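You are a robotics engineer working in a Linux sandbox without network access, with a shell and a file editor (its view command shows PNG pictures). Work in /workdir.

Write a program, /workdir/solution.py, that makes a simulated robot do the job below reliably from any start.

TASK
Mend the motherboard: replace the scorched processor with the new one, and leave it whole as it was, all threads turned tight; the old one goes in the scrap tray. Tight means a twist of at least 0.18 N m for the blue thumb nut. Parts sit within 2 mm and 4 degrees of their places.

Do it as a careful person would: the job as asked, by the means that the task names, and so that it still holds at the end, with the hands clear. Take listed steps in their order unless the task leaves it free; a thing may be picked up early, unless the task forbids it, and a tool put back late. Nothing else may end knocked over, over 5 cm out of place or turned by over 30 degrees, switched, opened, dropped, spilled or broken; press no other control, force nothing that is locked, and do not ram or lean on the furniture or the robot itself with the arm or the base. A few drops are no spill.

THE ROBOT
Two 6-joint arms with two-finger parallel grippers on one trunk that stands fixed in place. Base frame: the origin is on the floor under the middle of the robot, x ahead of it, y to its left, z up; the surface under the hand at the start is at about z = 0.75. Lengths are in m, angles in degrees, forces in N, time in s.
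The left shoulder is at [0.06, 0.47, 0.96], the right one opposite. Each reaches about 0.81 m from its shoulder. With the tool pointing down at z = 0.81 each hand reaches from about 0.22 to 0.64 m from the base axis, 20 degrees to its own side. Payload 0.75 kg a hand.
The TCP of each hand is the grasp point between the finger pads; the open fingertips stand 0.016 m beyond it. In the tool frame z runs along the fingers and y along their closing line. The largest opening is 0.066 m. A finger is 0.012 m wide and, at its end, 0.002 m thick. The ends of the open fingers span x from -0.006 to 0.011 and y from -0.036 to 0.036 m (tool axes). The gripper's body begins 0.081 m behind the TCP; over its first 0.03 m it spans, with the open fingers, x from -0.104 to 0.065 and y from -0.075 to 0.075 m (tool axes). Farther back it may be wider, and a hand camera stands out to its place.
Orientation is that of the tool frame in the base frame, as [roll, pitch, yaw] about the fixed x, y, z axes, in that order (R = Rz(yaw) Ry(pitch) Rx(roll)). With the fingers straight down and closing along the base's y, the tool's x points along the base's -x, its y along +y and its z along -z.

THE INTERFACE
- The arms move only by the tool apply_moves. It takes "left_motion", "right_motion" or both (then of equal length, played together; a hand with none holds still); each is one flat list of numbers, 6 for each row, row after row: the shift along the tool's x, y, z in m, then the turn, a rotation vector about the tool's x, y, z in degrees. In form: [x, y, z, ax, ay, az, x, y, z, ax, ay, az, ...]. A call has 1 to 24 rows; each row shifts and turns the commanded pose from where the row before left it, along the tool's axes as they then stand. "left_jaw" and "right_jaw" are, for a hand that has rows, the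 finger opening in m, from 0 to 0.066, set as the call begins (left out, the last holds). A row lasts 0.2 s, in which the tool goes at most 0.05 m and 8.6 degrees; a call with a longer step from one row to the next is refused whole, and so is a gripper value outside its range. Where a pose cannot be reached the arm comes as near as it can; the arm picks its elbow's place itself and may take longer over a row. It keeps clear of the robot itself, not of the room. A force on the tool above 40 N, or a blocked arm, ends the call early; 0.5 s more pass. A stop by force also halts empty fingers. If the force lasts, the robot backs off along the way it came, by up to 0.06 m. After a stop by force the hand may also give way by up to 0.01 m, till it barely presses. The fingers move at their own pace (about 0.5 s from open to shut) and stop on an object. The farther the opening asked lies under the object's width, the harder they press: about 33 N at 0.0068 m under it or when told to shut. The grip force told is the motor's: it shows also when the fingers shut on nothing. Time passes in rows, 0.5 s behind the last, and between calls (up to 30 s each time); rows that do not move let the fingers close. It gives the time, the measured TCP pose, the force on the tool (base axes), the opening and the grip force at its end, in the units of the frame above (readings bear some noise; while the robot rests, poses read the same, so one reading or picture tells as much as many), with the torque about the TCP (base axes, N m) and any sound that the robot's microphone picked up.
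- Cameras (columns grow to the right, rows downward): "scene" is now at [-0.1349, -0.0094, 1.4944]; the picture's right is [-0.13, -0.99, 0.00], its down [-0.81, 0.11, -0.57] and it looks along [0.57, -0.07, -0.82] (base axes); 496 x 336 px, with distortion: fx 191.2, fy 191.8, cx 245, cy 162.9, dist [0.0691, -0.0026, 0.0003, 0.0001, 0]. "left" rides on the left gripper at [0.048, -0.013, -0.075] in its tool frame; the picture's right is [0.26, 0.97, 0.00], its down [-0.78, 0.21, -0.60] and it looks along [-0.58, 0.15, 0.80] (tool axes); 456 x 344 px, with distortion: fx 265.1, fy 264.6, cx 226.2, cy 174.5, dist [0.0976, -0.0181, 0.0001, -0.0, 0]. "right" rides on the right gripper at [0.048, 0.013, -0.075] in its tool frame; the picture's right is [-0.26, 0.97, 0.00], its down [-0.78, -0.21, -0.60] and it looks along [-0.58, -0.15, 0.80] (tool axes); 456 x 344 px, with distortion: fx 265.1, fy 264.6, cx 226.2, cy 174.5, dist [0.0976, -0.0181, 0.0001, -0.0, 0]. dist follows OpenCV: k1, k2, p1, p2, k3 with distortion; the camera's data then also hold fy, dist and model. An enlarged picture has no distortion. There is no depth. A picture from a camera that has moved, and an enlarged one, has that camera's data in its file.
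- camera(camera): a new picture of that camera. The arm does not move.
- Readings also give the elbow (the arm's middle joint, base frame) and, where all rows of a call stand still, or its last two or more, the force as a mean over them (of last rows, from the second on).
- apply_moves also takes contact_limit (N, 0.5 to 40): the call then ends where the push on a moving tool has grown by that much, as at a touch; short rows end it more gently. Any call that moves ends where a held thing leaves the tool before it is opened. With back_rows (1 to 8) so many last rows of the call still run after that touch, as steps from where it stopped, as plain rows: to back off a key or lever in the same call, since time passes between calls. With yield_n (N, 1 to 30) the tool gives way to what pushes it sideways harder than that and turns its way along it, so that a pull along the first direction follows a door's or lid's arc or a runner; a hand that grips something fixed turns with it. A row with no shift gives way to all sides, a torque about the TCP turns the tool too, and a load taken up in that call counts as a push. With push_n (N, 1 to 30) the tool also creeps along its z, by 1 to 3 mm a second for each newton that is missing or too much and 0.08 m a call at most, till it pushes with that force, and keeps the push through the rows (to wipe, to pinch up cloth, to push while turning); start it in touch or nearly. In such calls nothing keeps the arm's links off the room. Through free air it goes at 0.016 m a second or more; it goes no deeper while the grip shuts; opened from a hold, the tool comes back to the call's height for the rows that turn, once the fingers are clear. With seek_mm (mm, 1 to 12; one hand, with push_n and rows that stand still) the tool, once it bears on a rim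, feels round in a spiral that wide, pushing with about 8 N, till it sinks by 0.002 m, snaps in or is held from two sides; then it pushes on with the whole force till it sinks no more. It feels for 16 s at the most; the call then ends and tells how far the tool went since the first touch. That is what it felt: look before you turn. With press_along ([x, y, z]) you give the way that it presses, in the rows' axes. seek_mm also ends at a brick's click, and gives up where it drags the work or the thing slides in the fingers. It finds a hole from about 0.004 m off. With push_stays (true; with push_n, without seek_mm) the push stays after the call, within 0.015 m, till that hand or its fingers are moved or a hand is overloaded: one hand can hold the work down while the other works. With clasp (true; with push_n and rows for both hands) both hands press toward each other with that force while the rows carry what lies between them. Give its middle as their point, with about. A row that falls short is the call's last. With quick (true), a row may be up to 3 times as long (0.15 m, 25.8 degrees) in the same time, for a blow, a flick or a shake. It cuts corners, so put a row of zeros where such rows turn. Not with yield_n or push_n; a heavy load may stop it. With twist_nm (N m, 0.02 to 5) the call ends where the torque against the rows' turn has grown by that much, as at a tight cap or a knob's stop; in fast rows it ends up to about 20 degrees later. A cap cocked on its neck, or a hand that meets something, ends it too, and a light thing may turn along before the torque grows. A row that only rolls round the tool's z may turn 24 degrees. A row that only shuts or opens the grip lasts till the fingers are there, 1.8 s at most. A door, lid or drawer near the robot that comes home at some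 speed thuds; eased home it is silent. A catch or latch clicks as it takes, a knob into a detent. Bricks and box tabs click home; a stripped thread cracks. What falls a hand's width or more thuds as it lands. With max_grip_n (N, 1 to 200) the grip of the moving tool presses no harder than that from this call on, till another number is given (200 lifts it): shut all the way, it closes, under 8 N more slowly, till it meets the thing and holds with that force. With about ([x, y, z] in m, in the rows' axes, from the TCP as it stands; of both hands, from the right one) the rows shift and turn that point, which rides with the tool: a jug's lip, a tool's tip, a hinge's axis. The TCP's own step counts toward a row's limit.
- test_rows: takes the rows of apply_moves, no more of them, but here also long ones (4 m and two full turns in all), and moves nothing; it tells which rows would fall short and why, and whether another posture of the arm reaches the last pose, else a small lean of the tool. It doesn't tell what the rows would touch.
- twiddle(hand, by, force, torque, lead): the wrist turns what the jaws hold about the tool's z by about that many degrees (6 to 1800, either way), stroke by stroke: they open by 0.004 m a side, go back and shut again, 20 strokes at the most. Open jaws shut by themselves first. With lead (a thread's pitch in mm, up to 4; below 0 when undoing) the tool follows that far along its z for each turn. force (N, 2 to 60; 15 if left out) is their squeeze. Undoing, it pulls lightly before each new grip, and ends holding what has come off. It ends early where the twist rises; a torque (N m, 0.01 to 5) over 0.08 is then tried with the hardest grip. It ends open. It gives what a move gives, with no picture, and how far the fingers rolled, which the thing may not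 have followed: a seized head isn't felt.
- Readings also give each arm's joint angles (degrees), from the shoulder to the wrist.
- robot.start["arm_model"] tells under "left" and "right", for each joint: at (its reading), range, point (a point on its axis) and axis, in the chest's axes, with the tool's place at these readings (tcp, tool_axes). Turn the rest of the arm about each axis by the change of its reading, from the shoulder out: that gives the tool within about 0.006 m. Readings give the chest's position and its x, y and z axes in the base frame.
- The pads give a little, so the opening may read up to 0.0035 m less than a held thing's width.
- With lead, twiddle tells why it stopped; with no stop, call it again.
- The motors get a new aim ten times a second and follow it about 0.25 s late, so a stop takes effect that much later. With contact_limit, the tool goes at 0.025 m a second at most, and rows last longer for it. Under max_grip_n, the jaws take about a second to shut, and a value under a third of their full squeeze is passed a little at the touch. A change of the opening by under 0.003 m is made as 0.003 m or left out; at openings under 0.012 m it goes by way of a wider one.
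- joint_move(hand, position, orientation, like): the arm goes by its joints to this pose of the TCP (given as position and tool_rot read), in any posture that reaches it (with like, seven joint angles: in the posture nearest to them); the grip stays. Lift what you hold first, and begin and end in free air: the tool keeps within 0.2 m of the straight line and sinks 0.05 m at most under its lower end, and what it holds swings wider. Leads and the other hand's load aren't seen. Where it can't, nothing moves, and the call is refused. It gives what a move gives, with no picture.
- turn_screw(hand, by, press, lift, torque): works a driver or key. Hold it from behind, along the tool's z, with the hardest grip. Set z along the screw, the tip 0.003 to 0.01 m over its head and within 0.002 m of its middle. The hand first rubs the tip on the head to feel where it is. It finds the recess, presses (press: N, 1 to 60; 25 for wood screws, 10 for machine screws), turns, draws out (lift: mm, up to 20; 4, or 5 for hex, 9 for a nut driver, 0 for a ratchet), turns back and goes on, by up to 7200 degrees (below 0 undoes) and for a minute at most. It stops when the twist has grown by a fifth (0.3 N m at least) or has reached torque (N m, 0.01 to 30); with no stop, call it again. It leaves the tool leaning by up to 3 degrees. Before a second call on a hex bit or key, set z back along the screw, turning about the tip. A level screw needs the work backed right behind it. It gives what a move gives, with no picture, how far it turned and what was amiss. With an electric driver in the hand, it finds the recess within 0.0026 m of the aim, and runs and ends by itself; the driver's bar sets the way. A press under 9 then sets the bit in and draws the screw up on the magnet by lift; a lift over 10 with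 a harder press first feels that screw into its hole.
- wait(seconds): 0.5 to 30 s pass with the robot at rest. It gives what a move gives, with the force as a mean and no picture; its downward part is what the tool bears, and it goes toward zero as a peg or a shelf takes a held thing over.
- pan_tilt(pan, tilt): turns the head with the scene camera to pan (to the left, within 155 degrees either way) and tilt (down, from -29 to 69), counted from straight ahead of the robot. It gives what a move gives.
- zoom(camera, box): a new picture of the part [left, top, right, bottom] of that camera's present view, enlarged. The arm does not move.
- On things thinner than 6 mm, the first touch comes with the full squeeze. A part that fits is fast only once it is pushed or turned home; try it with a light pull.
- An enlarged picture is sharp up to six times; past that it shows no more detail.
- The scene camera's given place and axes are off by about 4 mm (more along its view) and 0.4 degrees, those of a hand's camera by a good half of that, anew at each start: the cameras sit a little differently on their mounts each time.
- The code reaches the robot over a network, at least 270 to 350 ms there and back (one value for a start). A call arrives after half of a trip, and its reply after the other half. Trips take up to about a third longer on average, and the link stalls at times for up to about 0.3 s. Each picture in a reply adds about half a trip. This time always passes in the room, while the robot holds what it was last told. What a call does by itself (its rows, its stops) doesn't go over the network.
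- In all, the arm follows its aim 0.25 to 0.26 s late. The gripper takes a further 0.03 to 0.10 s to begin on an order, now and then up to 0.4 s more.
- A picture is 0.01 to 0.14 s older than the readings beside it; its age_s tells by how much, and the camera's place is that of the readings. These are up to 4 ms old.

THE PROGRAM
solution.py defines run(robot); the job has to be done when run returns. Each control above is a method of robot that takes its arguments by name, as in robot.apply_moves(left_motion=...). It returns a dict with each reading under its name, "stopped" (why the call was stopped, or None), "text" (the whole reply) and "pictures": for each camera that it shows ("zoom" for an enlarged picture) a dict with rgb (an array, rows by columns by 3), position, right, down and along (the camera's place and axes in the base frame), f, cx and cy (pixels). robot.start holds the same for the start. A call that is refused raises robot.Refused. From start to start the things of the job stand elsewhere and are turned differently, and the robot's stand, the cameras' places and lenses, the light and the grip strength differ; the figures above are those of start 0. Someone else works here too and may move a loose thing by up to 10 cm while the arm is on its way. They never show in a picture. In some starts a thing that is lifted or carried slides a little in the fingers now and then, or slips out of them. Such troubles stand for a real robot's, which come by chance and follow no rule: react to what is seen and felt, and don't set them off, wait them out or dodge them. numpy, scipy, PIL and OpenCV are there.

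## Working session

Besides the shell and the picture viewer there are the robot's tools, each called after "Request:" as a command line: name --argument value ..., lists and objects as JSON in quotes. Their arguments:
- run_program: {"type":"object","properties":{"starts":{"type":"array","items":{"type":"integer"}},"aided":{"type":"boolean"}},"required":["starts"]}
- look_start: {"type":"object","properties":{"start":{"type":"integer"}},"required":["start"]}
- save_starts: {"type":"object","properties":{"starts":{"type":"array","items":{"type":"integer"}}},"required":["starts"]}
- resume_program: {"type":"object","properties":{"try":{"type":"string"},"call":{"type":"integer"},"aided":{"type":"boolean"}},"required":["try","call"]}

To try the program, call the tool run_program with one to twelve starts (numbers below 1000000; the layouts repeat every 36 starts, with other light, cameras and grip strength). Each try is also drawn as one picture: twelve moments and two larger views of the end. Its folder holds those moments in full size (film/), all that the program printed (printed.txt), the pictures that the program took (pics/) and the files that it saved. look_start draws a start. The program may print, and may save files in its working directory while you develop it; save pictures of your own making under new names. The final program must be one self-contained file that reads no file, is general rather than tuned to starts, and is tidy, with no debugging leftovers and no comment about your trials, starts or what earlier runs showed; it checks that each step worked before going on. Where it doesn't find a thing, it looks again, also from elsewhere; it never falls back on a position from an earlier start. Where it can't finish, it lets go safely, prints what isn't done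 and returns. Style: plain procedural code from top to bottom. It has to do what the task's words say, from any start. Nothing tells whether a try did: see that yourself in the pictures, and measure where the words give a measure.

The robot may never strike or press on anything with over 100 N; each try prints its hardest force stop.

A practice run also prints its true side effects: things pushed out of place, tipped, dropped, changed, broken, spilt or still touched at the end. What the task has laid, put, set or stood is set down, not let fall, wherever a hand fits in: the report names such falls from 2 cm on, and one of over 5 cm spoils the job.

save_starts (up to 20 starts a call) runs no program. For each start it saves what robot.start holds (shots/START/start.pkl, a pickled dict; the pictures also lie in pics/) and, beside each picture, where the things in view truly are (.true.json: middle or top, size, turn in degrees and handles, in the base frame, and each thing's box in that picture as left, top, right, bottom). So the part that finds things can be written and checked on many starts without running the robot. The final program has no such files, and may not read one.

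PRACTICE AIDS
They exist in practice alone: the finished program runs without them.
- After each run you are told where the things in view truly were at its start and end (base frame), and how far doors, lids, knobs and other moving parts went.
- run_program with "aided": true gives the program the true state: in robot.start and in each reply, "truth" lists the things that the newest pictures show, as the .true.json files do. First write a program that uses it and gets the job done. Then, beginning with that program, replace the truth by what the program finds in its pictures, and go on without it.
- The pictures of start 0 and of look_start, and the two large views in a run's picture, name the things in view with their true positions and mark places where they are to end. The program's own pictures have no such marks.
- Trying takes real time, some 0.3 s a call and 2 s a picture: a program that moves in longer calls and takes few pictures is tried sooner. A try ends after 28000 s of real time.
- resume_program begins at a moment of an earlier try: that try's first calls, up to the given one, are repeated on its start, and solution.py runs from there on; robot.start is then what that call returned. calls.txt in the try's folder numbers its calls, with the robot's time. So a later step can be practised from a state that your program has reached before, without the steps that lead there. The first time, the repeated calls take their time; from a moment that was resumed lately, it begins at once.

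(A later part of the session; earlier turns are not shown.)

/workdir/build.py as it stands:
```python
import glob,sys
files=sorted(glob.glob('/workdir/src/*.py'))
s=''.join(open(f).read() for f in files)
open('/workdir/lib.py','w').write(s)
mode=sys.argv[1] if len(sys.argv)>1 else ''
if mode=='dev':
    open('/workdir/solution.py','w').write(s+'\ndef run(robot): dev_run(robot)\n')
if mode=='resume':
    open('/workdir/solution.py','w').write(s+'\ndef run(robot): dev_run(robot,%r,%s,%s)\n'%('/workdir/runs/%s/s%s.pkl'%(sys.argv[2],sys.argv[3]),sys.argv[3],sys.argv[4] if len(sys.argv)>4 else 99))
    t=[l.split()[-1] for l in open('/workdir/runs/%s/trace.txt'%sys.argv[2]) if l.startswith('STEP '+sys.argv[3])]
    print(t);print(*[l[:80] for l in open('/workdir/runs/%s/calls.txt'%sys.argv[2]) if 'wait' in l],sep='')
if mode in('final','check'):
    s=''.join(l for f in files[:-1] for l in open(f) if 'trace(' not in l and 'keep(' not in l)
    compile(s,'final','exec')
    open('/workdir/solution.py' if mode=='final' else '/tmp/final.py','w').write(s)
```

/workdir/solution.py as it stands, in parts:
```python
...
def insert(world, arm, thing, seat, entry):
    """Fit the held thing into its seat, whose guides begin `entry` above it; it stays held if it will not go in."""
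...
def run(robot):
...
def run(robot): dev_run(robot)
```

Request:
run_program --starts '[57,37,47,68,61,66,44,49,59,40,41,43]'

```text
start 57: the program crashed; ended at 56 s after 33 calls; force stops 0; side effects: none; picture: runs/036_start57/film.png
truly, at the start (base frame, m): returned motherboard middle [0.495, 0.064, 0.772], turned -115.0 degrees; new processor middle [0.482, 0.314, 0.771], turned -169.0 degrees; heat sink middle [0.5, 0.062, 0.797], turned -115.0 degrees; blue thumb nut middle [0.528, 0.122, 0.794], turned -115.0 degrees; blue thumb nut middle [0.471, 0.003, 0.794], turned -115.0 degrees; scrap tray top [0.555, -0.202, 0.754], turned -103.0 degrees; processor holder middle [0.485, 0.302, 0.76], turned -93.0 degrees; scrap tray middle [0.555, -0.202, 0.761], turned -103.0 degrees; processor change leaflet middle [0.756, 0.122, 0.883], turned -95.0 degrees
truly, at the end (base frame, m): returned motherboard middle [0.495, 0.064, 0.772], turned -115.0 degrees; new processor middle [0.482, 0.314, 0.771], turned -169.0 degrees; heat sink middle [0.5, 0.062, 0.797], turned -115.0 degrees; blue thumb nut middle [0.528, 0.122, 0.794], turned -115.0 degrees; blue thumb nut middle [0.471, 0.003, 0.794], turned -115.0 degrees; scorched processor middle [0.499, 0.062, 0.777], turned -115.0 degrees; scrap tray top [0.555, -0.202, 0.754], turned -103.0 degrees; processor holder middle [0.485, 0.302, 0.76], turned -93.0 degrees
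Traceback (most recent call last):
  File "solution.py", line 1640, in run
    def run(robot): dev_run(robot)
                    ~~~~~~~^^^^^^^
  File "solution.py", line 1633, in dev_run
    save_state(world, "s%d.pkl" % k); trace("STEP", k, words, robot.wait(seconds=0.5)["time_s"])
    ~~~~~~~~~~^^^^^^^^^^^^^^^^^^^^^^
  File "solution.py", line 1603, in save_state
    pickle.dump(w, open(name, "wb"))
    ~~~~~~~~~~~^^^^^^^^^^^^^^^^^^^^^
_pickle.PicklingError: Can't pickle <function nut_edges at 0x7fd9924b9440>: import of module '<run_path>' failed

start 37: the program crashed; ended at 58 s after 33 calls; force stops 0; side effects: none; picture: runs/036_start37/film.png
truly, at the start (base frame, m): returned motherboard middle [0.428, -0.093, 0.772], turned -79.0 degrees; new processor middle [0.479, 0.147, 0.762], turned 70.0 degrees; heat sink middle [0.433, -0.092, 0.797], turned -79.0 degrees; blue thumb nut middle [0.42, -0.027, 0.794], turned -79.0 degrees; blue thumb nut middle [0.445, -0.157, 0.794], turned -79.0 degrees; scrap tray top [0.494, -0.322, 0.754], turned -71.0 degrees; processor holder middle [0.425, 0.15, 0.76], turned -87.0 degrees; scrap tray middle [0.494, -0.322, 0.761], turned -71.0 degrees; processor change leaflet middle [0.699, -0.069, 0.883], turned -91.0 degrees; folded yellow t-shirt middle [0.627, -0.626, 0.779], turned -89.0 degrees
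truly, at the end (base frame, m): returned motherboard middle [0.428, -0.093, 0.772], turned -79.0 degrees; new processor middle [0.479, 0.147, 0.762], turned 70.0 degrees; heat sink middle [0.433, -0.092, 0.797], turned -79.0 degrees; blue thumb nut middle [0.42, -0.027, 0.794], turned -79.0 degrees; blue thumb nut middle [0.445, -0.157, 0.794], turned -79.0 degrees; scorched processor middle [0.433, -0.092, 0.777], turned -79.0 degrees; scrap tray top [0.494, -0.322, 0.754], turned -71.0 degrees; scrap tray middle [0.494, -0.322, 0.761], turned -71.0 degrees
Traceback (most recent call last):
  File "solution.py", line 1640, in run
    def run(robot): dev_run(robot)
                    ~~~~~~~^^^^^^^
  File "solution.py", line 1633, in dev_run
    save_state(world, "s%d.pkl" % k); trace("STEP", k, words, robot.wait(seconds=0.5)["time_s"])
    ~~~~~~~~~~^^^^^^^^^^^^^^^^^^^^^^
  File "solution.py", line 1603, in save_state
    pickle.dump(w, open(name, "wb"))
    ~~~~~~~~~~~^^^^^^^^^^^^^^^^^^^^^
_pickle.PicklingError: Can't pickle <function nut_edges at 0x7fb20464d440>: import of module '<run_path>' failed

start 47: the program crashed; ended at 58 s after 33 calls; force stops 0; side effects: none; picture: runs/036_start47/film.png
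truly, at the start (base frame, m): returned motherboard middle [0.529, -0.114, 0.772], turned -81.0 degrees; new processor middle [0.481, 0.084, 0.759], turned 130.0 degrees; heat sink middle [0.534, -0.114, 0.797], turned -81.0 degrees; blue thumb nut middle [0.524, -0.048, 0.794], turned -81.0 degrees; blue thumb nut middle [0.544, -0.179, 0.794], turned -81.0 degrees; scrap tray top [0.577, -0.345, 0.754], turned -104.0 degrees; processor holder middle [0.516, 0.091, 0.76], turned -73.0 degrees; scrap tray middle [0.577, -0.345, 0.761], turned -104.0 degrees
truly, at the end (base frame, m): returned motherboard middle [0.529, -0.114, 0.772], turned -81.0 degrees; new processor middle [0.481, 0.084, 0.759], turned 130.0 degrees; heat sink middle [0.534, -0.114, 0.797], turned -81.0 degrees; blue thumb nut middle [0.524, -0.048, 0.794], turned -81.0 degrees; blue thumb nut middle [0.544, -0.179, 0.794], turned -81.0 degrees; scorched processor middle [0.534, -0.114, 0.777], turned -81.0 degrees; scrap tray top [0.577, -0.345, 0.754], turned -104.0 degrees
Traceback (most recent call last):
  File "solution.py", line 1640, in run
    def run(robot): dev_run(robot)
                    ~~~~~~~^^^^^^^
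  File "solution.py", line 1633, in dev_run
    save_state(world, "s%d.pkl" % k); trace("STEP", k, words, robot.wait(seconds=0.5)["time_s"])
    ~~~~~~~~~~^^^^^^^^^^^^^^^^^^^^^^
  File "solution.py", line 1603, in save_state
    pickle.dump(w, open(name, "wb"))
    ~~~~~~~~~~~^^^^^^^^^^^^^^^^^^^^^
_pickle.PicklingError: Can't pickle <function nut_edges at 0x7f4f7fc11440>: import of module '<run_path>' failed

start 68: the program crashed; ended at 59 s after 33 calls; force stops 0; side effects: none; picture: runs/036_start68/film.png
truly, at the start (base frame, m): returned motherboard middle [0.454, 0.064, 0.772], turned -87.0 degrees; new processor middle [0.471, 0.248, 0.757], turned 179.0 degrees; heat sink middle [0.459, 0.064, 0.797], turned -87.0 degrees; blue thumb nut middle [0.456, 0.13, 0.794], turned -87.0 degrees; blue thumb nut middle [0.463, -0.001, 0.794], turned -87.0 degrees; scrap tray top [0.527, -0.212, 0.754], turned -99.0 degrees; scrap tray middle [0.527, -0.212, 0.761], turned -99.0 degrees; processor holder middle [0.503, 0.305, 0.76], turned -114.0 degrees; processor change leaflet middle [0.75, 0.075, 0.883], turned -102.0 degrees
truly, at the end (base frame, m): returned motherboard middle [0.454, 0.064, 0.772], turned -87.0 degrees; new processor middle [0.471, 0.248, 0.757], turned 179.0 degrees; heat sink middle [0.459, 0.064, 0.797], turned -87.0 degrees; blue thumb nut middle [0.456, 0.13, 0.794], turned -87.0 degrees; blue thumb nut middle [0.463, -0.001, 0.794], turned -87.0 degrees; scorched processor middle [0.459, 0.064, 0.777], turned -87.0 degrees; scrap tray top [0.527, -0.212, 0.754], turned -99.0 degrees
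Traceback (most recent call last):
  File "solution.py", line 1640, in run
    def run(robot): dev_run(robot)
                    ~~~~~~~^^^^^^^
  File "solution.py", line 1633, in dev_run
    save_state(world, "s%d.pkl" % k); trace("STEP", k, words, robot.wait(seconds=0.5)["time_s"])
    ~~~~~~~~~~^^^^^^^^^^^^^^^^^^^^^^
  File "solution.py", line 1603, in save_state
    pickle.dump(w, open(name, "wb"))
    ~~~~~~~~~~~^^^^^^^^^^^^^^^^^^^^^
_pickle.PicklingError: Can't pickle <function nut_edges at 0x7f4636251440>: import of module '<run_path>' failed

start 61: the program crashed; ended at 56 s after 33 calls; force stops 0; side effects: none; picture: runs/036_start61/film.png
truly, at the start (base frame, m): returned motherboard middle [0.468, -0.04, 0.772], turned -85.0 degrees; new processor middle [0.495, 0.14, 0.772], turned -102.0 degrees; heat sink middle [0.473, -0.039, 0.797], turned -85.0 degrees; blue thumb nut middle [0.467, 0.027, 0.794], turned -85.0 degrees; blue thumb nut middle [0.48, -0.105, 0.794], turned -85.0 degrees; scrap tray top [0.555, -0.26, 0.754], turned -85.0 degrees; scrap tray middle [0.555, -0.26, 0.761], turned -85.0 degrees; processor holder middle [0.494, 0.163, 0.76], turned -102.0 degrees
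truly, at the end (base frame, m): returned motherboard middle [0.468, -0.04, 0.772], turned -85.0 degrees; new processor middle [0.495, 0.14, 0.772], turned -102.0 degrees; heat sink middle [0.473, -0.039, 0.797], turned -85.0 degrees; blue thumb nut middle [0.467, 0.027, 0.794], turned -85.0 degrees; blue thumb nut middle [0.48, -0.105, 0.794], turned -85.0 degrees; scorched processor middle [0.473, -0.039, 0.777], turned -85.0 degrees; scrap tray top [0.555, -0.26, 0.754], turned -85.0 degrees
Traceback (most recent call last):
  File "solution.py", line 1640, in run
    def run(robot): dev_run(robot)
                    ~~~~~~~^^^^^^^
  File "solution.py", line 1633, in dev_run
    save_state(world, "s%d.pkl" % k); trace("STEP", k, words, robot.wait(seconds=0.5)["time_s"])
    ~~~~~~~~~~^^^^^^^^^^^^^^^^^^^^^^
  File "solution.py", line 1603, in save_state
    pickle.dump(w, open(name, "wb"))
    ~~~~~~~~~~~^^^^^^^^^^^^^^^^^^^^^
_pickle.PicklingError: Can't pickle <function nut_edges at 0x7f4d4b255440>: import of module '<run_path>' failed

start 66: the program crashed; ended at 60 s after 33 calls; force stops 0; side effects: none; picture: runs/036_start66/film.png
truly, at the start (base frame, m): returned motherboard middle [0.447, -0.025, 0.772], turned -111.0 degrees; new processor middle [0.493, 0.245, 0.763], turned -81.0 degrees; heat sink middle [0.452, -0.027, 0.797], turned -111.0 degrees; blue thumb nut middle [0.475, 0.035, 0.794], turned -111.0 degrees; blue thumb nut middle [0.428, -0.088, 0.794], turned -111.0 degrees; scrap tray top [0.532, -0.271, 0.754], turned -82.0 degrees; processor holder middle [0.498, 0.193, 0.76], turned -106.0 degrees; scrap tray middle [0.532, -0.271, 0.761], turned -82.0 degrees
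truly, at the end (base frame, m): returned motherboard middle [0.447, -0.025, 0.772], turned -111.0 degrees; new processor middle [0.493, 0.245, 0.763], turned -81.0 degrees; heat sink middle [0.452, -0.027, 0.797], turned -111.0 degrees; blue thumb nut middle [0.475, 0.035, 0.794], turned -111.0 degrees; blue thumb nut middle [0.428, -0.088, 0.794], turned -111.0 degrees; scorched processor middle [0.452, -0.027, 0.777], turned -111.0 degrees; scrap tray top [0.532, -0.271, 0.754], turned -82.0 degrees
Traceback (most recent call last):
  File "solution.py", line 1640, in run
    def run(robot): dev_run(robot)
                    ~~~~~~~^^^^^^^
  File "solution.py", line 1633, in dev_run
    save_state(world, "s%d.pkl" % k); trace("STEP", k, words, robot.wait(seconds=0.5)["time_s"])
    ~~~~~~~~~~^^^^^^^^^^^^^^^^^^^^^^
  File "solution.py", line 1603, in save_state
    pickle.dump(w, open(name, "wb"))
    ~~~~~~~~~~~^^^^^^^^^^^^^^^^^^^^^
_pickle.PicklingError: Can't pickle <function nut_edges at 0x7f76d1a9d440>: import of module '<run_path>' failed

start 44: the program crashed; ended at 58 s after 33 calls; force stops 0; side effects: none; picture: runs/036_start44/film.png
truly, at the start (base frame, m): returned motherboard middle [0.407, 0.029, 0.772], turned -61.0 degrees; new processor middle [0.405, 0.284, 0.766], turned -176.0 degrees; heat sink middle [0.412, 0.032, 0.797], turned -61.0 degrees; blue thumb nut middle [0.379, 0.09, 0.794], turned -61.0 degrees; blue thumb nut middle [0.444, -0.026, 0.794], turned -61.0 degrees; scrap tray top [0.519, -0.257, 0.754], turned -79.0 degrees; processor holder middle [0.426, 0.247, 0.76], turned -82.0 degrees; scrap tray middle [0.519, -0.257, 0.761], turned -79.0 degrees
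truly, at the end (base frame, m): returned motherboard middle [0.407, 0.029, 0.772], turned -61.0 degrees; new processor middle [0.405, 0.284, 0.766], turned -176.0 degrees; heat sink middle [0.412, 0.032, 0.797], turned -61.0 degrees; blue thumb nut middle [0.379, 0.09, 0.794], turned -61.0 degrees; blue thumb nut middle [0.444, -0.026, 0.794], turned -61.0 degrees; scrap tray top [0.519, -0.257, 0.754], turned -79.0 degrees
Traceback (most recent call last):
  File "solution.py", line 1640, in run
    def run(robot): dev_run(robot)
                    ~~~~~~~^^^^^^^
  File "solution.py", line 1633, in dev_run
    save_state(world, "s%d.pkl" % k); trace("STEP", k, words, robot.wait(seconds=0.5)["time_s"])
    ~~~~~~~~~~^^^^^^^^^^^^^^^^^^^^^^
  File "solution.py", line 1603, in save_state
    pickle.dump(w, open(name, "wb"))
    ~~~~~~~~~~~^^^^^^^^^^^^^^^^^^^^^
_pickle.PicklingError: Can't pickle <function nut_edges at 0x7f85ced79440>: import of module '<run_path>' failed

start 49: the program crashed; ended at 59 s after 33 calls; force stops 0; side effects: none; picture: runs/036_start49/film.png
truly, at the start (base frame, m): returned motherboard middle [0.415, -0.029, 0.772], turned -115.0 degrees; new processor middle [0.458, 0.233, 0.759], turned -160.0 degrees; heat sink middle [0.419, -0.031, 0.797], turned -115.0 degrees; blue thumb nut middle [0.447, 0.029, 0.794], turned -115.0 degrees; blue thumb nut middle [0.391, -0.091, 0.794], turned -115.0 degrees; scrap tray top [0.529, -0.271, 0.754], turned -80.0 degrees; scrap tray middle [0.529, -0.271, 0.761], turned -80.0 degrees; processor holder middle [0.475, 0.185, 0.76], turned -81.0 degrees; processor change leaflet middle [0.758, -0.125, 0.883], turned -93.0 degrees
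truly, at the end (base frame, m): returned motherboard middle [0.415, -0.029, 0.772], turned -115.0 degrees; new processor middle [0.458, 0.233, 0.759], turned -160.0 degrees; heat sink middle [0.419, -0.031, 0.797], turned -115.0 degrees; blue thumb nut middle [0.447, 0.029, 0.794], turned -115.0 degrees; blue thumb nut middle [0.391, -0.091, 0.794], turned -115.0 degrees; scrap tray top [0.529, -0.271, 0.754], turned -80.0 degrees
Traceback (most recent call last):
  File "solution.py", line 1640, in run
    def run(robot): dev_run(robot)
                    ~~~~~~~^^^^^^^
  File "solution.py", line 1633, in dev_run
    save_state(world, "s%d.pkl" % k); trace("STEP", k, words, robot.wait(seconds=0.5)["time_s"])
    ~~~~~~~~~~^^^^^^^^^^^^^^^^^^^^^^
  File "solution.py", line 1603, in save_state
    pickle.dump(w, open(name, "wb"))
    ~~~~~~~~~~~^^^^^^^^^^^^^^^^^^^^^
_pickle.PicklingError: Can't pickle <function nut_edges at 0x7f913d6d9440>: import of module '<run_path>' failed

start 59: the program crashed; ended at 57 s after 33 calls; force stops 0; side effects: none; picture: runs/036_start59/film.png
truly, at the start (base frame, m): returned motherboard middle [0.43, 0.01, 0.772], turned -63.0 degrees; new processor middle [0.493, 0.208, 0.767], turned -80.0 degrees; heat sink middle [0.434, 0.012, 0.797], turned -63.0 degrees; blue thumb nut middle [0.404, 0.071, 0.794], turned -63.0 degrees; blue thumb nut middle [0.464, -0.046, 0.794], turned -63.0 degrees; scrap tray top [0.521, -0.213, 0.754], turned -95.0 degrees; processor holder middle [0.488, 0.246, 0.76], turned -89.0 degrees; scrap tray middle [0.521, -0.213, 0.761], turned -95.0 degrees
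truly, at the end (base frame, m): returned motherboard middle [0.43, 0.01, 0.772], turned -63.0 degrees; new processor middle [0.493, 0.208, 0.767], turned -80.0 degrees; heat sink middle [0.434, 0.012, 0.797], turned -63.0 degrees; blue thumb nut middle [0.404, 0.071, 0.794], turned -63.0 degrees; blue thumb nut middle [0.464, -0.046, 0.794], turned -63.0 degrees; scrap tray top [0.521, -0.213, 0.754], turned -95.0 degrees
Traceback (most recent call last):
  File "solution.py", line 1640, in run
    def run(robot): dev_run(robot)
                    ~~~~~~~^^^^^^^
  File "solution.py", line 1633, in dev_run
    save_state(world, "s%d.pkl" % k); trace("STEP", k, words, robot.wait(seconds=0.5)["time_s"])
    ~~~~~~~~~~^^^^^^^^^^^^^^^^^^^^^^
  File "solution.py", line 1603, in save_state
    pickle.dump(w, open(name, "wb"))
    ~~~~~~~~~~~^^^^^^^^^^^^^^^^^^^^^
_pickle.PicklingError: Can't pickle <function nut_edges at 0x7f38a9acd440>: import of module '<run_path>' failed

start 40: the program crashed; ended at 57 s after 33 calls; force stops 0; side effects: none; picture: runs/036_start40/film.png
truly, at the start (base frame, m): returned motherboard middle [0.413, 0.104, 0.772], turned -51.0 degrees; new processor middle [0.485, 0.312, 0.757], turned 90.0 degrees; heat sink middle [0.417, 0.107, 0.797], turned -51.0 degrees; blue thumb nut middle [0.375, 0.158, 0.794], turned -51.0 degrees; blue thumb nut middle [0.459, 0.056, 0.794], turned -51.0 degrees; scrap tray top [0.483, -0.155, 0.754], turned -109.0 degrees; processor holder middle [0.411, 0.339, 0.76], turned -76.0 degrees; processor change leaflet middle [0.709, 0.146, 0.883], turned -92.0 degrees; scrap tray middle [0.483, -0.155, 0.761], turned -109.0 degrees
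truly, at the end (base frame, m): returned motherboard middle [0.413, 0.104, 0.772], turned -51.0 degrees; new processor middle [0.485, 0.312, 0.757], turned 90.0 degrees; heat sink middle [0.417, 0.107, 0.797], turned -51.0 degrees; blue thumb nut middle [0.375, 0.158, 0.794], turned -51.0 degrees; blue thumb nut middle [0.459, 0.056, 0.794], turned -51.0 degrees; scrap tray top [0.483, -0.155, 0.754], turned -109.0 degrees; processor holder middle [0.411, 0.339, 0.76], turned -76.0 degrees
Traceback (most recent call last):
  File "solution.py", line 1640, in run
    def run(robot): dev_run(robot)
                    ~~~~~~~^^^^^^^
  File "solution.py", line 1633, in dev_run
    save_state(world, "s%d.pkl" % k); trace("STEP", k, words, robot.wait(seconds=0.5)["time_s"])
    ~~~~~~~~~~^^^^^^^^^^^^^^^^^^^^^^
  File "solution.py", line 1603, in save_state
    pickle.dump(w, open(name, "wb"))
    ~~~~~~~~~~~^^^^^^^^^^^^^^^^^^^^^
_pickle.PicklingError: Can't pickle <function nut_edges at 0x7fa33e579440>: import of module '<run_path>' failed

start 41: the program crashed; ended at 56 s after 33 calls; force stops 0; side effects: none; picture: runs/036_start41/film.png
truly, at the start (base frame, m): returned motherboard middle [0.404, 0.051, 0.772], turned -82.0 degrees; new processor middle [0.476, 0.241, 0.769], turned 97.0 degrees; heat sink middle [0.409, 0.052, 0.797], turned -82.0 degrees; blue thumb nut middle [0.399, 0.117, 0.794], turned -82.0 degrees; blue thumb nut middle [0.418, -0.013, 0.794], turned -82.0 degrees; scrap tray top [0.524, -0.206, 0.754], turned -75.0 degrees; processor holder middle [0.479, 0.275, 0.76], turned -97.0 degrees; scrap tray middle [0.524, -0.206, 0.761], turned -75.0 degrees
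truly, at the end (base frame, m): returned motherboard middle [0.404, 0.051, 0.772], turned -82.0 degrees; new processor middle [0.476, 0.241, 0.769], turned 97.0 degrees; heat sink middle [0.409, 0.052, 0.797], turned -82.0 degrees; blue thumb nut middle [0.399, 0.117, 0.794], turned -82.0 degrees; blue thumb nut middle [0.418, -0.013, 0.794], turned -82.0 degrees; scorched processor middle [0.409, 0.052, 0.777], turned -82.0 degrees; scrap tray top [0.524, -0.206, 0.754], turned -75.0 degrees
Traceback (most recent call last):
  File "solution.py", line 1640, in run
    def run(robot): dev_run(robot)
                    ~~~~~~~^^^^^^^
  File "solution.py", line 1633, in dev_run
    save_state(world, "s%d.pkl" % k); trace("STEP", k, words, robot.wait(seconds=0.5)["time_s"])
    ~~~~~~~~~~^^^^^^^^^^^^^^^^^^^^^^
  File "solution.py", line 1603, in save_state
    pickle.dump(w, open(name, "wb"))
    ~~~~~~~~~~~^^^^^^^^^^^^^^^^^^^^^
_pickle.PicklingError: Can't pickle <function nut_edges at 0x7ffa458a1440>: import of module '<run_path>' failed

start 43: the program crashed; ended at 60 s after 33 calls; force stops 0; side effects: none; picture: runs/036_start43/film.png
truly, at the start (base frame, m): returned motherboard middle [0.391, 0.01, 0.772], turned -90.0 degrees; new processor middle [0.417, 0.256, 0.759], turned -29.0 degrees; heat sink middle [0.396, 0.01, 0.797], turned -90.0 degrees; blue thumb nut middle [0.396, 0.076, 0.794], turned -90.0 degrees; blue thumb nut middle [0.395, -0.056, 0.794], turned -90.0 degrees; scrap tray top [0.463, -0.208, 0.754], turned -96.0 degrees; processor holder middle [0.447, 0.301, 0.76], turned -102.0 degrees; scrap tray middle [0.463, -0.208, 0.761], turned -96.0 degrees
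truly, at the end (base frame, m): returned motherboard middle [0.391, 0.01, 0.772], turned -90.0 degrees; new processor middle [0.417, 0.256, 0.759], turned -29.0 degrees; heat sink middle [0.396, 0.01, 0.797], turned -90.0 degrees; blue thumb nut middle [0.396, 0.076, 0.794], turned -90.0 degrees; blue thumb nut middle [0.395, -0.056, 0.794], turned -90.0 degrees; scrap tray top [0.463, -0.208, 0.754], turned -96.0 degrees; processor holder middle [0.447, 0.301, 0.76], turned -102.0 degrees
Traceback (most recent call last):
  File "solution.py", line 1640, in run
    def run(robot): dev_run(robot)
                    ~~~~~~~^^^^^^^
  File "solution.py", line 1633, in dev_run
    save_state(world, "s%d.pkl" % k); trace("STEP", k, words, robot.wait(seconds=0.5)["time_s"])
    ~~~~~~~~~~^^^^^^^^^^^^^^^^^^^^^^
  File "solution.py", line 1603, in save_state
    pickle.dump(w, open(name, "wb"))
    ~~~~~~~~~~~^^^^^^^^^^^^^^^^^^^^^
_pickle.PicklingError: Can't pickle <function nut_edges at 0x7f762ffe5440>: import of module '<run_path>' failed
```

```bash
cd /workdir && python3 - <<'EOF'
s=open('build.py').read()
s=s.replace("write(s+'\\ndef run(robot): dev_run","write(STUB+'def run(robot): lib.dev_run").replace("mode=sys","STUB=\"import sys;sys.path.insert(0,'/workdir')\\nimport lib\\n\"\nmode=sys")
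open('build.py','w').write(s)
EOF
python3 build.py dev; cat solution.py; rm -rf runs/036*
```

```text
import sys;sys.path.insert(0,'/workdir')
import lib
def run(robot): lib.dev_run(robot)
```

Request:
run_program --starts '[57,37,47,68,61,66,44,49,59,40,41,43]'

```text
start 57: the program ran to its end; ended at 2633 s after 1275 calls; force stops 6, the hardest at 43 N; side effects: none; picture: runs/037_start57/film.png
truly, at the start (base frame, m): returned motherboard middle [0.495, 0.064, 0.772], turned -115.0 degrees; new processor middle [0.482, 0.314, 0.771], turned -169.0 degrees; heat sink middle [0.5, 0.062, 0.797], turned -115.0 degrees; blue thumb nut middle [0.528, 0.122, 0.794], turned -115.0 degrees; blue thumb nut middle [0.471, 0.003, 0.794], turned -115.0 degrees; scrap tray top [0.555, -0.202, 0.754], turned -103.0 degrees; processor holder middle [0.485, 0.302, 0.76], turned -93.0 degrees; scrap tray middle [0.555, -0.202, 0.761], turned -103.0 degrees; processor change leaflet middle [0.756, 0.122, 0.883], turned -95.0 degrees
truly, at the end (base frame, m): returned motherboard middle [0.493, 0.067, 0.772], turned -115.0 degrees; heat sink middle [0.497, 0.065, 0.797], turned -115.0 degrees; blue thumb nut middle [0.526, 0.124, 0.794], turned 136.0 degrees; blue thumb nut middle [0.47, 0.005, 0.794], turned -4.0 degrees; scorched processor middle [0.555, -0.204, 0.756], turned 28.0 degrees; scrap tray top [0.555, -0.202, 0.754], turned -103.0 degrees; processor holder middle [0.485, 0.302, 0.76], turned -93.0 degrees

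start 37: the program ran to its end; ended at 1230 s after 624 calls; force stops 0; side effects: none; picture: runs/037_start37/film.png
truly, at the start (base frame, m): returned motherboard middle [0.428, -0.093, 0.772], turned -79.0 degrees; new processor middle [0.479, 0.147, 0.762], turned 70.0 degrees; heat sink middle [0.433, -0.092, 0.797], turned -79.0 degrees; blue thumb nut middle [0.42, -0.027, 0.794], turned -79.0 degrees; blue thumb nut middle [0.445, -0.157, 0.794], turned -79.0 degrees; scrap tray top [0.494, -0.322, 0.754], turned -71.0 degrees; processor holder middle [0.425, 0.15, 0.76], turned -87.0 degrees; scrap tray middle [0.494, -0.322, 0.761], turned -71.0 degrees; processor change leaflet middle [0.699, -0.069, 0.883], turned -91.0 degrees; folded yellow t-shirt middle [0.627, -0.626, 0.779], turned -89.0 degrees
truly, at the end (base frame, m): returned motherboard middle [0.425, -0.097, 0.772], turned -81.0 degrees; new processor middle [0.43, -0.096, 0.777], turned -82.0 degrees; heat sink middle [0.429, -0.097, 0.797], turned -81.0 degrees; blue thumb nut middle [0.42, -0.031, 0.794], turned 152.0 degrees; blue thumb nut middle [0.439, -0.162, 0.794], turned 123.0 degrees; scorched processor middle [0.493, -0.321, 0.756], turned 18.0 degrees; scrap tray top [0.494, -0.322, 0.754], turned -71.0 degrees; scrap tray middle [0.494, -0.322, 0.761], turned -71.0 degrees

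start 47: the program ran to its end; ended at 1880 s after 938 calls; force stops 1, the hardest at 40 N; side effects: none; picture: runs/037_start47/film.png
truly, at the start (base frame, m): returned motherboard middle [0.529, -0.114, 0.772], turned -81.0 degrees; new processor middle [0.481, 0.084, 0.759], turned 130.0 degrees; heat sink middle [0.534, -0.114, 0.797], turned -81.0 degrees; blue thumb nut middle [0.524, -0.048, 0.794], turned -81.0 degrees; blue thumb nut middle [0.544, -0.179, 0.794], turned -81.0 degrees; scrap tray top [0.577, -0.345, 0.754], turned -104.0 degrees; processor holder middle [0.516, 0.091, 0.76], turned -73.0 degrees; scrap tray middle [0.577, -0.345, 0.761], turned -104.0 degrees
truly, at the end (base frame, m): returned motherboard middle [0.526, -0.116, 0.772], turned -80.0 degrees; new processor middle [0.531, -0.115, 0.777], turned -80.0 degrees; heat sink middle [0.531, -0.116, 0.797], turned -80.0 degrees; blue thumb nut middle [0.519, -0.05, 0.794], turned 136.0 degrees; blue thumb nut middle [0.542, -0.18, 0.794], turned 114.0 degrees; scorched processor middle [0.574, -0.344, 0.756], turned 14.0 degrees; scrap tray top [0.577, -0.345, 0.754], turned -104.0 degrees

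start 68: the program ran to its end; ended at 1845 s after 880 calls; force stops 3, the hardest at 59 N; side effects: none; picture: runs/037_start68/film.png
truly, at the start (base frame, m): returned motherboard middle [0.454, 0.064, 0.772], turned -87.0 degrees; new processor middle [0.471, 0.248, 0.757], turned 179.0 degrees; heat sink middle [0.459, 0.064, 0.797], turned -87.0 degrees; blue thumb nut middle [0.456, 0.13, 0.794], turned -87.0 degrees; blue thumb nut middle [0.463, -0.001, 0.794], turned -87.0 degrees; scrap tray top [0.527, -0.212, 0.754], turned -99.0 degrees; scrap tray middle [0.527, -0.212, 0.761], turned -99.0 degrees; processor holder middle [0.503, 0.305, 0.76], turned -114.0 degrees; processor change leaflet middle [0.75, 0.075, 0.883], turned -102.0 degrees
truly, at the end (base frame, m): returned motherboard middle [0.451, 0.064, 0.772], turned -85.0 degrees; heat sink middle [0.455, 0.066, 0.797], turned -85.0 degrees; blue thumb nut middle [0.45, 0.131, 0.794], turned 107.0 degrees; blue thumb nut middle [0.461, -0.001, 0.794], turned -115.0 degrees; scorched processor middle [0.521, -0.21, 0.756], turned 28.0 degrees; scrap tray top [0.527, -0.212, 0.754], turned -99.0 degrees

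start 61: the program ran to its end; ended at 2436 s after 1271 calls; force stops 3, the hardest at 40 N; side effects: none; picture: runs/037_start61/film.png
truly, at the start (base frame, m): returned motherboard middle [0.468, -0.04, 0.772], turned -85.0 degrees; new processor middle [0.495, 0.14, 0.772], turned -102.0 degrees; heat sink middle [0.473, -0.039, 0.797], turned -85.0 degrees; blue thumb nut middle [0.467, 0.027, 0.794], turned -85.0 degrees; blue thumb nut middle [0.48, -0.105, 0.794], turned -85.0 degrees; scrap tray top [0.555, -0.26, 0.754], turned -85.0 degrees; scrap tray middle [0.555, -0.26, 0.761], turned -85.0 degrees; processor holder middle [0.494, 0.163, 0.76], turned -102.0 degrees
truly, at the end (base frame, m): returned motherboard middle [0.467, -0.039, 0.772], turned -84.0 degrees; heat sink middle [0.472, -0.039, 0.797], turned -84.0 degrees; blue thumb nut middle [0.466, 0.028, 0.794], turned 65.0 degrees; blue thumb nut middle [0.479, -0.104, 0.794], turned 128.0 degrees; scorched processor middle [0.551, -0.258, 0.756], turned 21.0 degrees; scrap tray top [0.555, -0.26, 0.754], turned -85.0 degrees

start 66: the program ran to its end; ended at 1816 s after 855 calls; force stops 0; side effects: none; picture: runs/037_start66/film.png
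truly, at the start (base frame, m): returned motherboard middle [0.447, -0.025, 0.772], turned -111.0 degrees; new processor middle [0.493, 0.245, 0.763], turned -81.0 degrees; heat sink middle [0.452, -0.027, 0.797], turned -111.0 degrees; blue thumb nut middle [0.475, 0.035, 0.794], turned -111.0 degrees; blue thumb nut middle [0.428, -0.088, 0.794], turned -111.0 degrees; scrap tray top [0.532, -0.271, 0.754], turned -82.0 degrees; processor holder middle [0.498, 0.193, 0.76], turned -106.0 degrees; scrap tray middle [0.532, -0.271, 0.761], turned -82.0 degrees
truly, at the end (base frame, m): returned motherboard middle [0.445, -0.022, 0.772], turned -110.0 degrees; heat sink middle [0.451, -0.024, 0.797], turned -110.0 degrees; blue thumb nut middle [0.472, 0.038, 0.794], turned 67.0 degrees; blue thumb nut middle [0.427, -0.086, 0.794], turned 102.0 degrees; scorched processor middle [0.528, -0.272, 0.756], turned 23.0 degrees; scrap tray top [0.532, -0.271, 0.754], turned -83.0 degrees

start 44: the program ran to its end; ended at 1163 s after 610 calls; force stops 0; side effects: none; picture: runs/037_start44/film.png
truly, at the start (base frame, m): returned motherboard middle [0.407, 0.029, 0.772], turned -61.0 degrees; new processor middle [0.405, 0.284, 0.766], turned -176.0 degrees; heat sink middle [0.412, 0.032, 0.797], turned -61.0 degrees; blue thumb nut middle [0.379, 0.09, 0.794], turned -61.0 degrees; blue thumb nut middle [0.444, -0.026, 0.794], turned -61.0 degrees; scrap tray top [0.519, -0.257, 0.754], turned -79.0 degrees; processor holder middle [0.426, 0.247, 0.76], turned -82.0 degrees; scrap tray middle [0.519, -0.257, 0.761], turned -79.0 degrees
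truly, at the end (base frame, m): returned motherboard middle [0.406, 0.028, 0.772], turned -62.0 degrees; new processor middle [0.288, 0.246, 0.752], turned 135.0 degrees; heat sink middle [0.525, 0.19, 0.767], turned -90.0 degrees; blue thumb nut middle [0.332, 0.178, 0.757], turned 15.0 degrees; blue thumb nut middle [0.471, -0.123, 0.757], turned -75.0 degrees; scorched processor middle [0.515, -0.26, 0.756], turned 24.0 degrees; scrap tray top [0.519, -0.257, 0.754], turned -79.0 degrees; processor holder middle [0.426, 0.247, 0.76], turned -82.0 degrees
FAILED fit the new processor RuntimeError: the new processor could not be brought to its place

start 49: the program ran to its end; ended at 1759 s after 854 calls; force stops 2, the hardest at 40 N; side effects: none; picture: runs/037_start49/film.png
truly, at the start (base frame, m): returned motherboard middle [0.415, -0.029, 0.772], turned -115.0 degrees; new processor middle [0.458, 0.233, 0.759], turned -160.0 degrees; heat sink middle [0.419, -0.031, 0.797], turned -115.0 degrees; blue thumb nut middle [0.447, 0.029, 0.794], turned -115.0 degrees; blue thumb nut middle [0.391, -0.091, 0.794], turned -115.0 degrees; scrap tray top [0.529, -0.271, 0.754], turned -80.0 degrees; scrap tray middle [0.529, -0.271, 0.761], turned -80.0 degrees; processor holder middle [0.475, 0.185, 0.76], turned -81.0 degrees; processor change leaflet middle [0.758, -0.125, 0.883], turned -93.0 degrees
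truly, at the end (base frame, m): returned motherboard middle [0.413, -0.026, 0.772], turned -114.0 degrees; heat sink middle [0.417, -0.028, 0.797], turned -114.0 degrees; blue thumb nut middle [0.444, 0.032, 0.794], turned 130.0 degrees; blue thumb nut middle [0.391, -0.088, 0.794], turned 70.0 degrees; scorched processor middle [0.525, -0.275, 0.756], turned 23.0 degrees; scrap tray top [0.529, -0.271, 0.754], turned -80.0 degrees

start 59: the program ran to its end; ended at 1541 s after 761 calls; force stops 4, the hardest at 42 N; side effects: none; picture: runs/037_start59/film.png
truly, at the start (base frame, m): returned motherboard middle [0.43, 0.01, 0.772], turned -63.0 degrees; new processor middle [0.493, 0.208, 0.767], turned -80.0 degrees; heat sink middle [0.434, 0.012, 0.797], turned -63.0 degrees; blue thumb nut middle [0.404, 0.071, 0.794], turned -63.0 degrees; blue thumb nut middle [0.464, -0.046, 0.794], turned -63.0 degrees; scrap tray top [0.521, -0.213, 0.754], turned -95.0 degrees; processor holder middle [0.488, 0.246, 0.76], turned -89.0 degrees; scrap tray middle [0.521, -0.213, 0.761], turned -95.0 degrees
truly, at the end (base frame, m): returned motherboard middle [0.429, 0.009, 0.772], turned -64.0 degrees; heat sink middle [0.434, 0.011, 0.797], turned -64.0 degrees; blue thumb nut middle [0.404, 0.07, 0.794], turned 125.0 degrees; blue thumb nut middle [0.463, -0.048, 0.794], turned -147.0 degrees; scorched processor middle [0.519, -0.213, 0.756], turned 27.0 degrees; scrap tray top [0.521, -0.213, 0.754], turned -95.0 degrees

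start 40: the program ran to its end; ended at 1293 s after 666 calls; force stops 0; side effects: none; picture: runs/037_start40/film.png
truly, at the start (base frame, m): returned motherboard middle [0.413, 0.104, 0.772], turned -51.0 degrees; new processor middle [0.485, 0.312, 0.757], turned 90.0 degrees; heat sink middle [0.417, 0.107, 0.797], turned -51.0 degrees; blue thumb nut middle [0.375, 0.158, 0.794], turned -51.0 degrees; blue thumb nut middle [0.459, 0.056, 0.794], turned -51.0 degrees; scrap tray top [0.483, -0.155, 0.754], turned -109.0 degrees; processor holder middle [0.411, 0.339, 0.76], turned -76.0 degrees; processor change leaflet middle [0.709, 0.146, 0.883], turned -92.0 degrees; scrap tray middle [0.483, -0.155, 0.761], turned -109.0 degrees
truly, at the end (base frame, m): returned motherboard middle [0.413, 0.104, 0.772], turned -51.0 degrees; heat sink middle [0.416, 0.107, 0.797], turned -51.0 degrees; blue thumb nut middle [0.375, 0.158, 0.794], turned 165.0 degrees; blue thumb nut middle [0.459, 0.056, 0.794], turned 143.0 degrees; scorched processor middle [0.478, -0.155, 0.756], turned 36.0 degrees; scrap tray top [0.483, -0.155, 0.754], turned -109.0 degrees; processor holder middle [0.411, 0.339, 0.76], turned -76.0 degrees

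start 41: the program ran to its end; ended at 1346 s after 697 calls; force stops 1, the hardest at 45 N; side effects: none; picture: runs/037_start41/film.png
truly, at the start (base frame, m): returned motherboard middle [0.404, 0.051, 0.772], turned -82.0 degrees; new processor middle [0.476, 0.241, 0.769], turned 97.0 degrees; heat sink middle [0.409, 0.052, 0.797], turned -82.0 degrees; blue thumb nut middle [0.399, 0.117, 0.794], turned -82.0 degrees; blue thumb nut middle [0.418, -0.013, 0.794], turned -82.0 degrees; scrap tray top [0.524, -0.206, 0.754], turned -75.0 degrees; processor holder middle [0.479, 0.275, 0.76], turned -97.0 degrees; scrap tray middle [0.524, -0.206, 0.761], turned -75.0 degrees
truly, at the end (base frame, m): returned motherboard middle [0.403, 0.051, 0.772], turned -82.0 degrees; heat sink middle [0.408, 0.052, 0.797], turned -82.0 degrees; blue thumb nut middle [0.399, 0.117, 0.794], turned 126.0 degrees; blue thumb nut middle [0.418, -0.013, 0.794], turned 32.0 degrees; scorched processor middle [0.521, -0.208, 0.756], turned 29.0 degrees; scrap tray top [0.524, -0.206, 0.754], turned -75.0 degrees; processor holder middle [0.479, 0.275, 0.76], turned -97.0 degrees

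start 43: the program ran to its end; ended at 1315 s after 662 calls; force stops 0; side effects: none; picture: runs/037_start43/film.png
truly, at the start (base frame, m): returned motherboard middle [0.391, 0.01, 0.772], turned -90.0 degrees; new processor middle [0.417, 0.256, 0.759], turned -29.0 degrees; heat sink middle [0.396, 0.01, 0.797], turned -90.0 degrees; blue thumb nut middle [0.396, 0.076, 0.794], turned -90.0 degrees; blue thumb nut middle [0.395, -0.056, 0.794], turned -90.0 degrees; scrap tray top [0.463, -0.208, 0.754], turned -96.0 degrees; processor holder middle [0.447, 0.301, 0.76], turned -102.0 degrees; scrap tray middle [0.463, -0.208, 0.761], turned -96.0 degrees
truly, at the end (base frame, m): returned motherboard middle [0.386, 0.016, 0.772], turned -88.0 degrees; heat sink middle [0.391, 0.016, 0.797], turned -88.0 degrees; blue thumb nut middle [0.388, 0.082, 0.794], turned 98.0 degrees; blue thumb nut middle [0.393, -0.05, 0.794], turned 109.0 degrees; scorched processor middle [0.461, -0.21, 0.756], turned 33.0 degrees; scrap tray top [0.463, -0.208, 0.754], turned -96.0 degrees; processor holder middle [0.447, 0.301, 0.76], turned -102.0 degrees
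```

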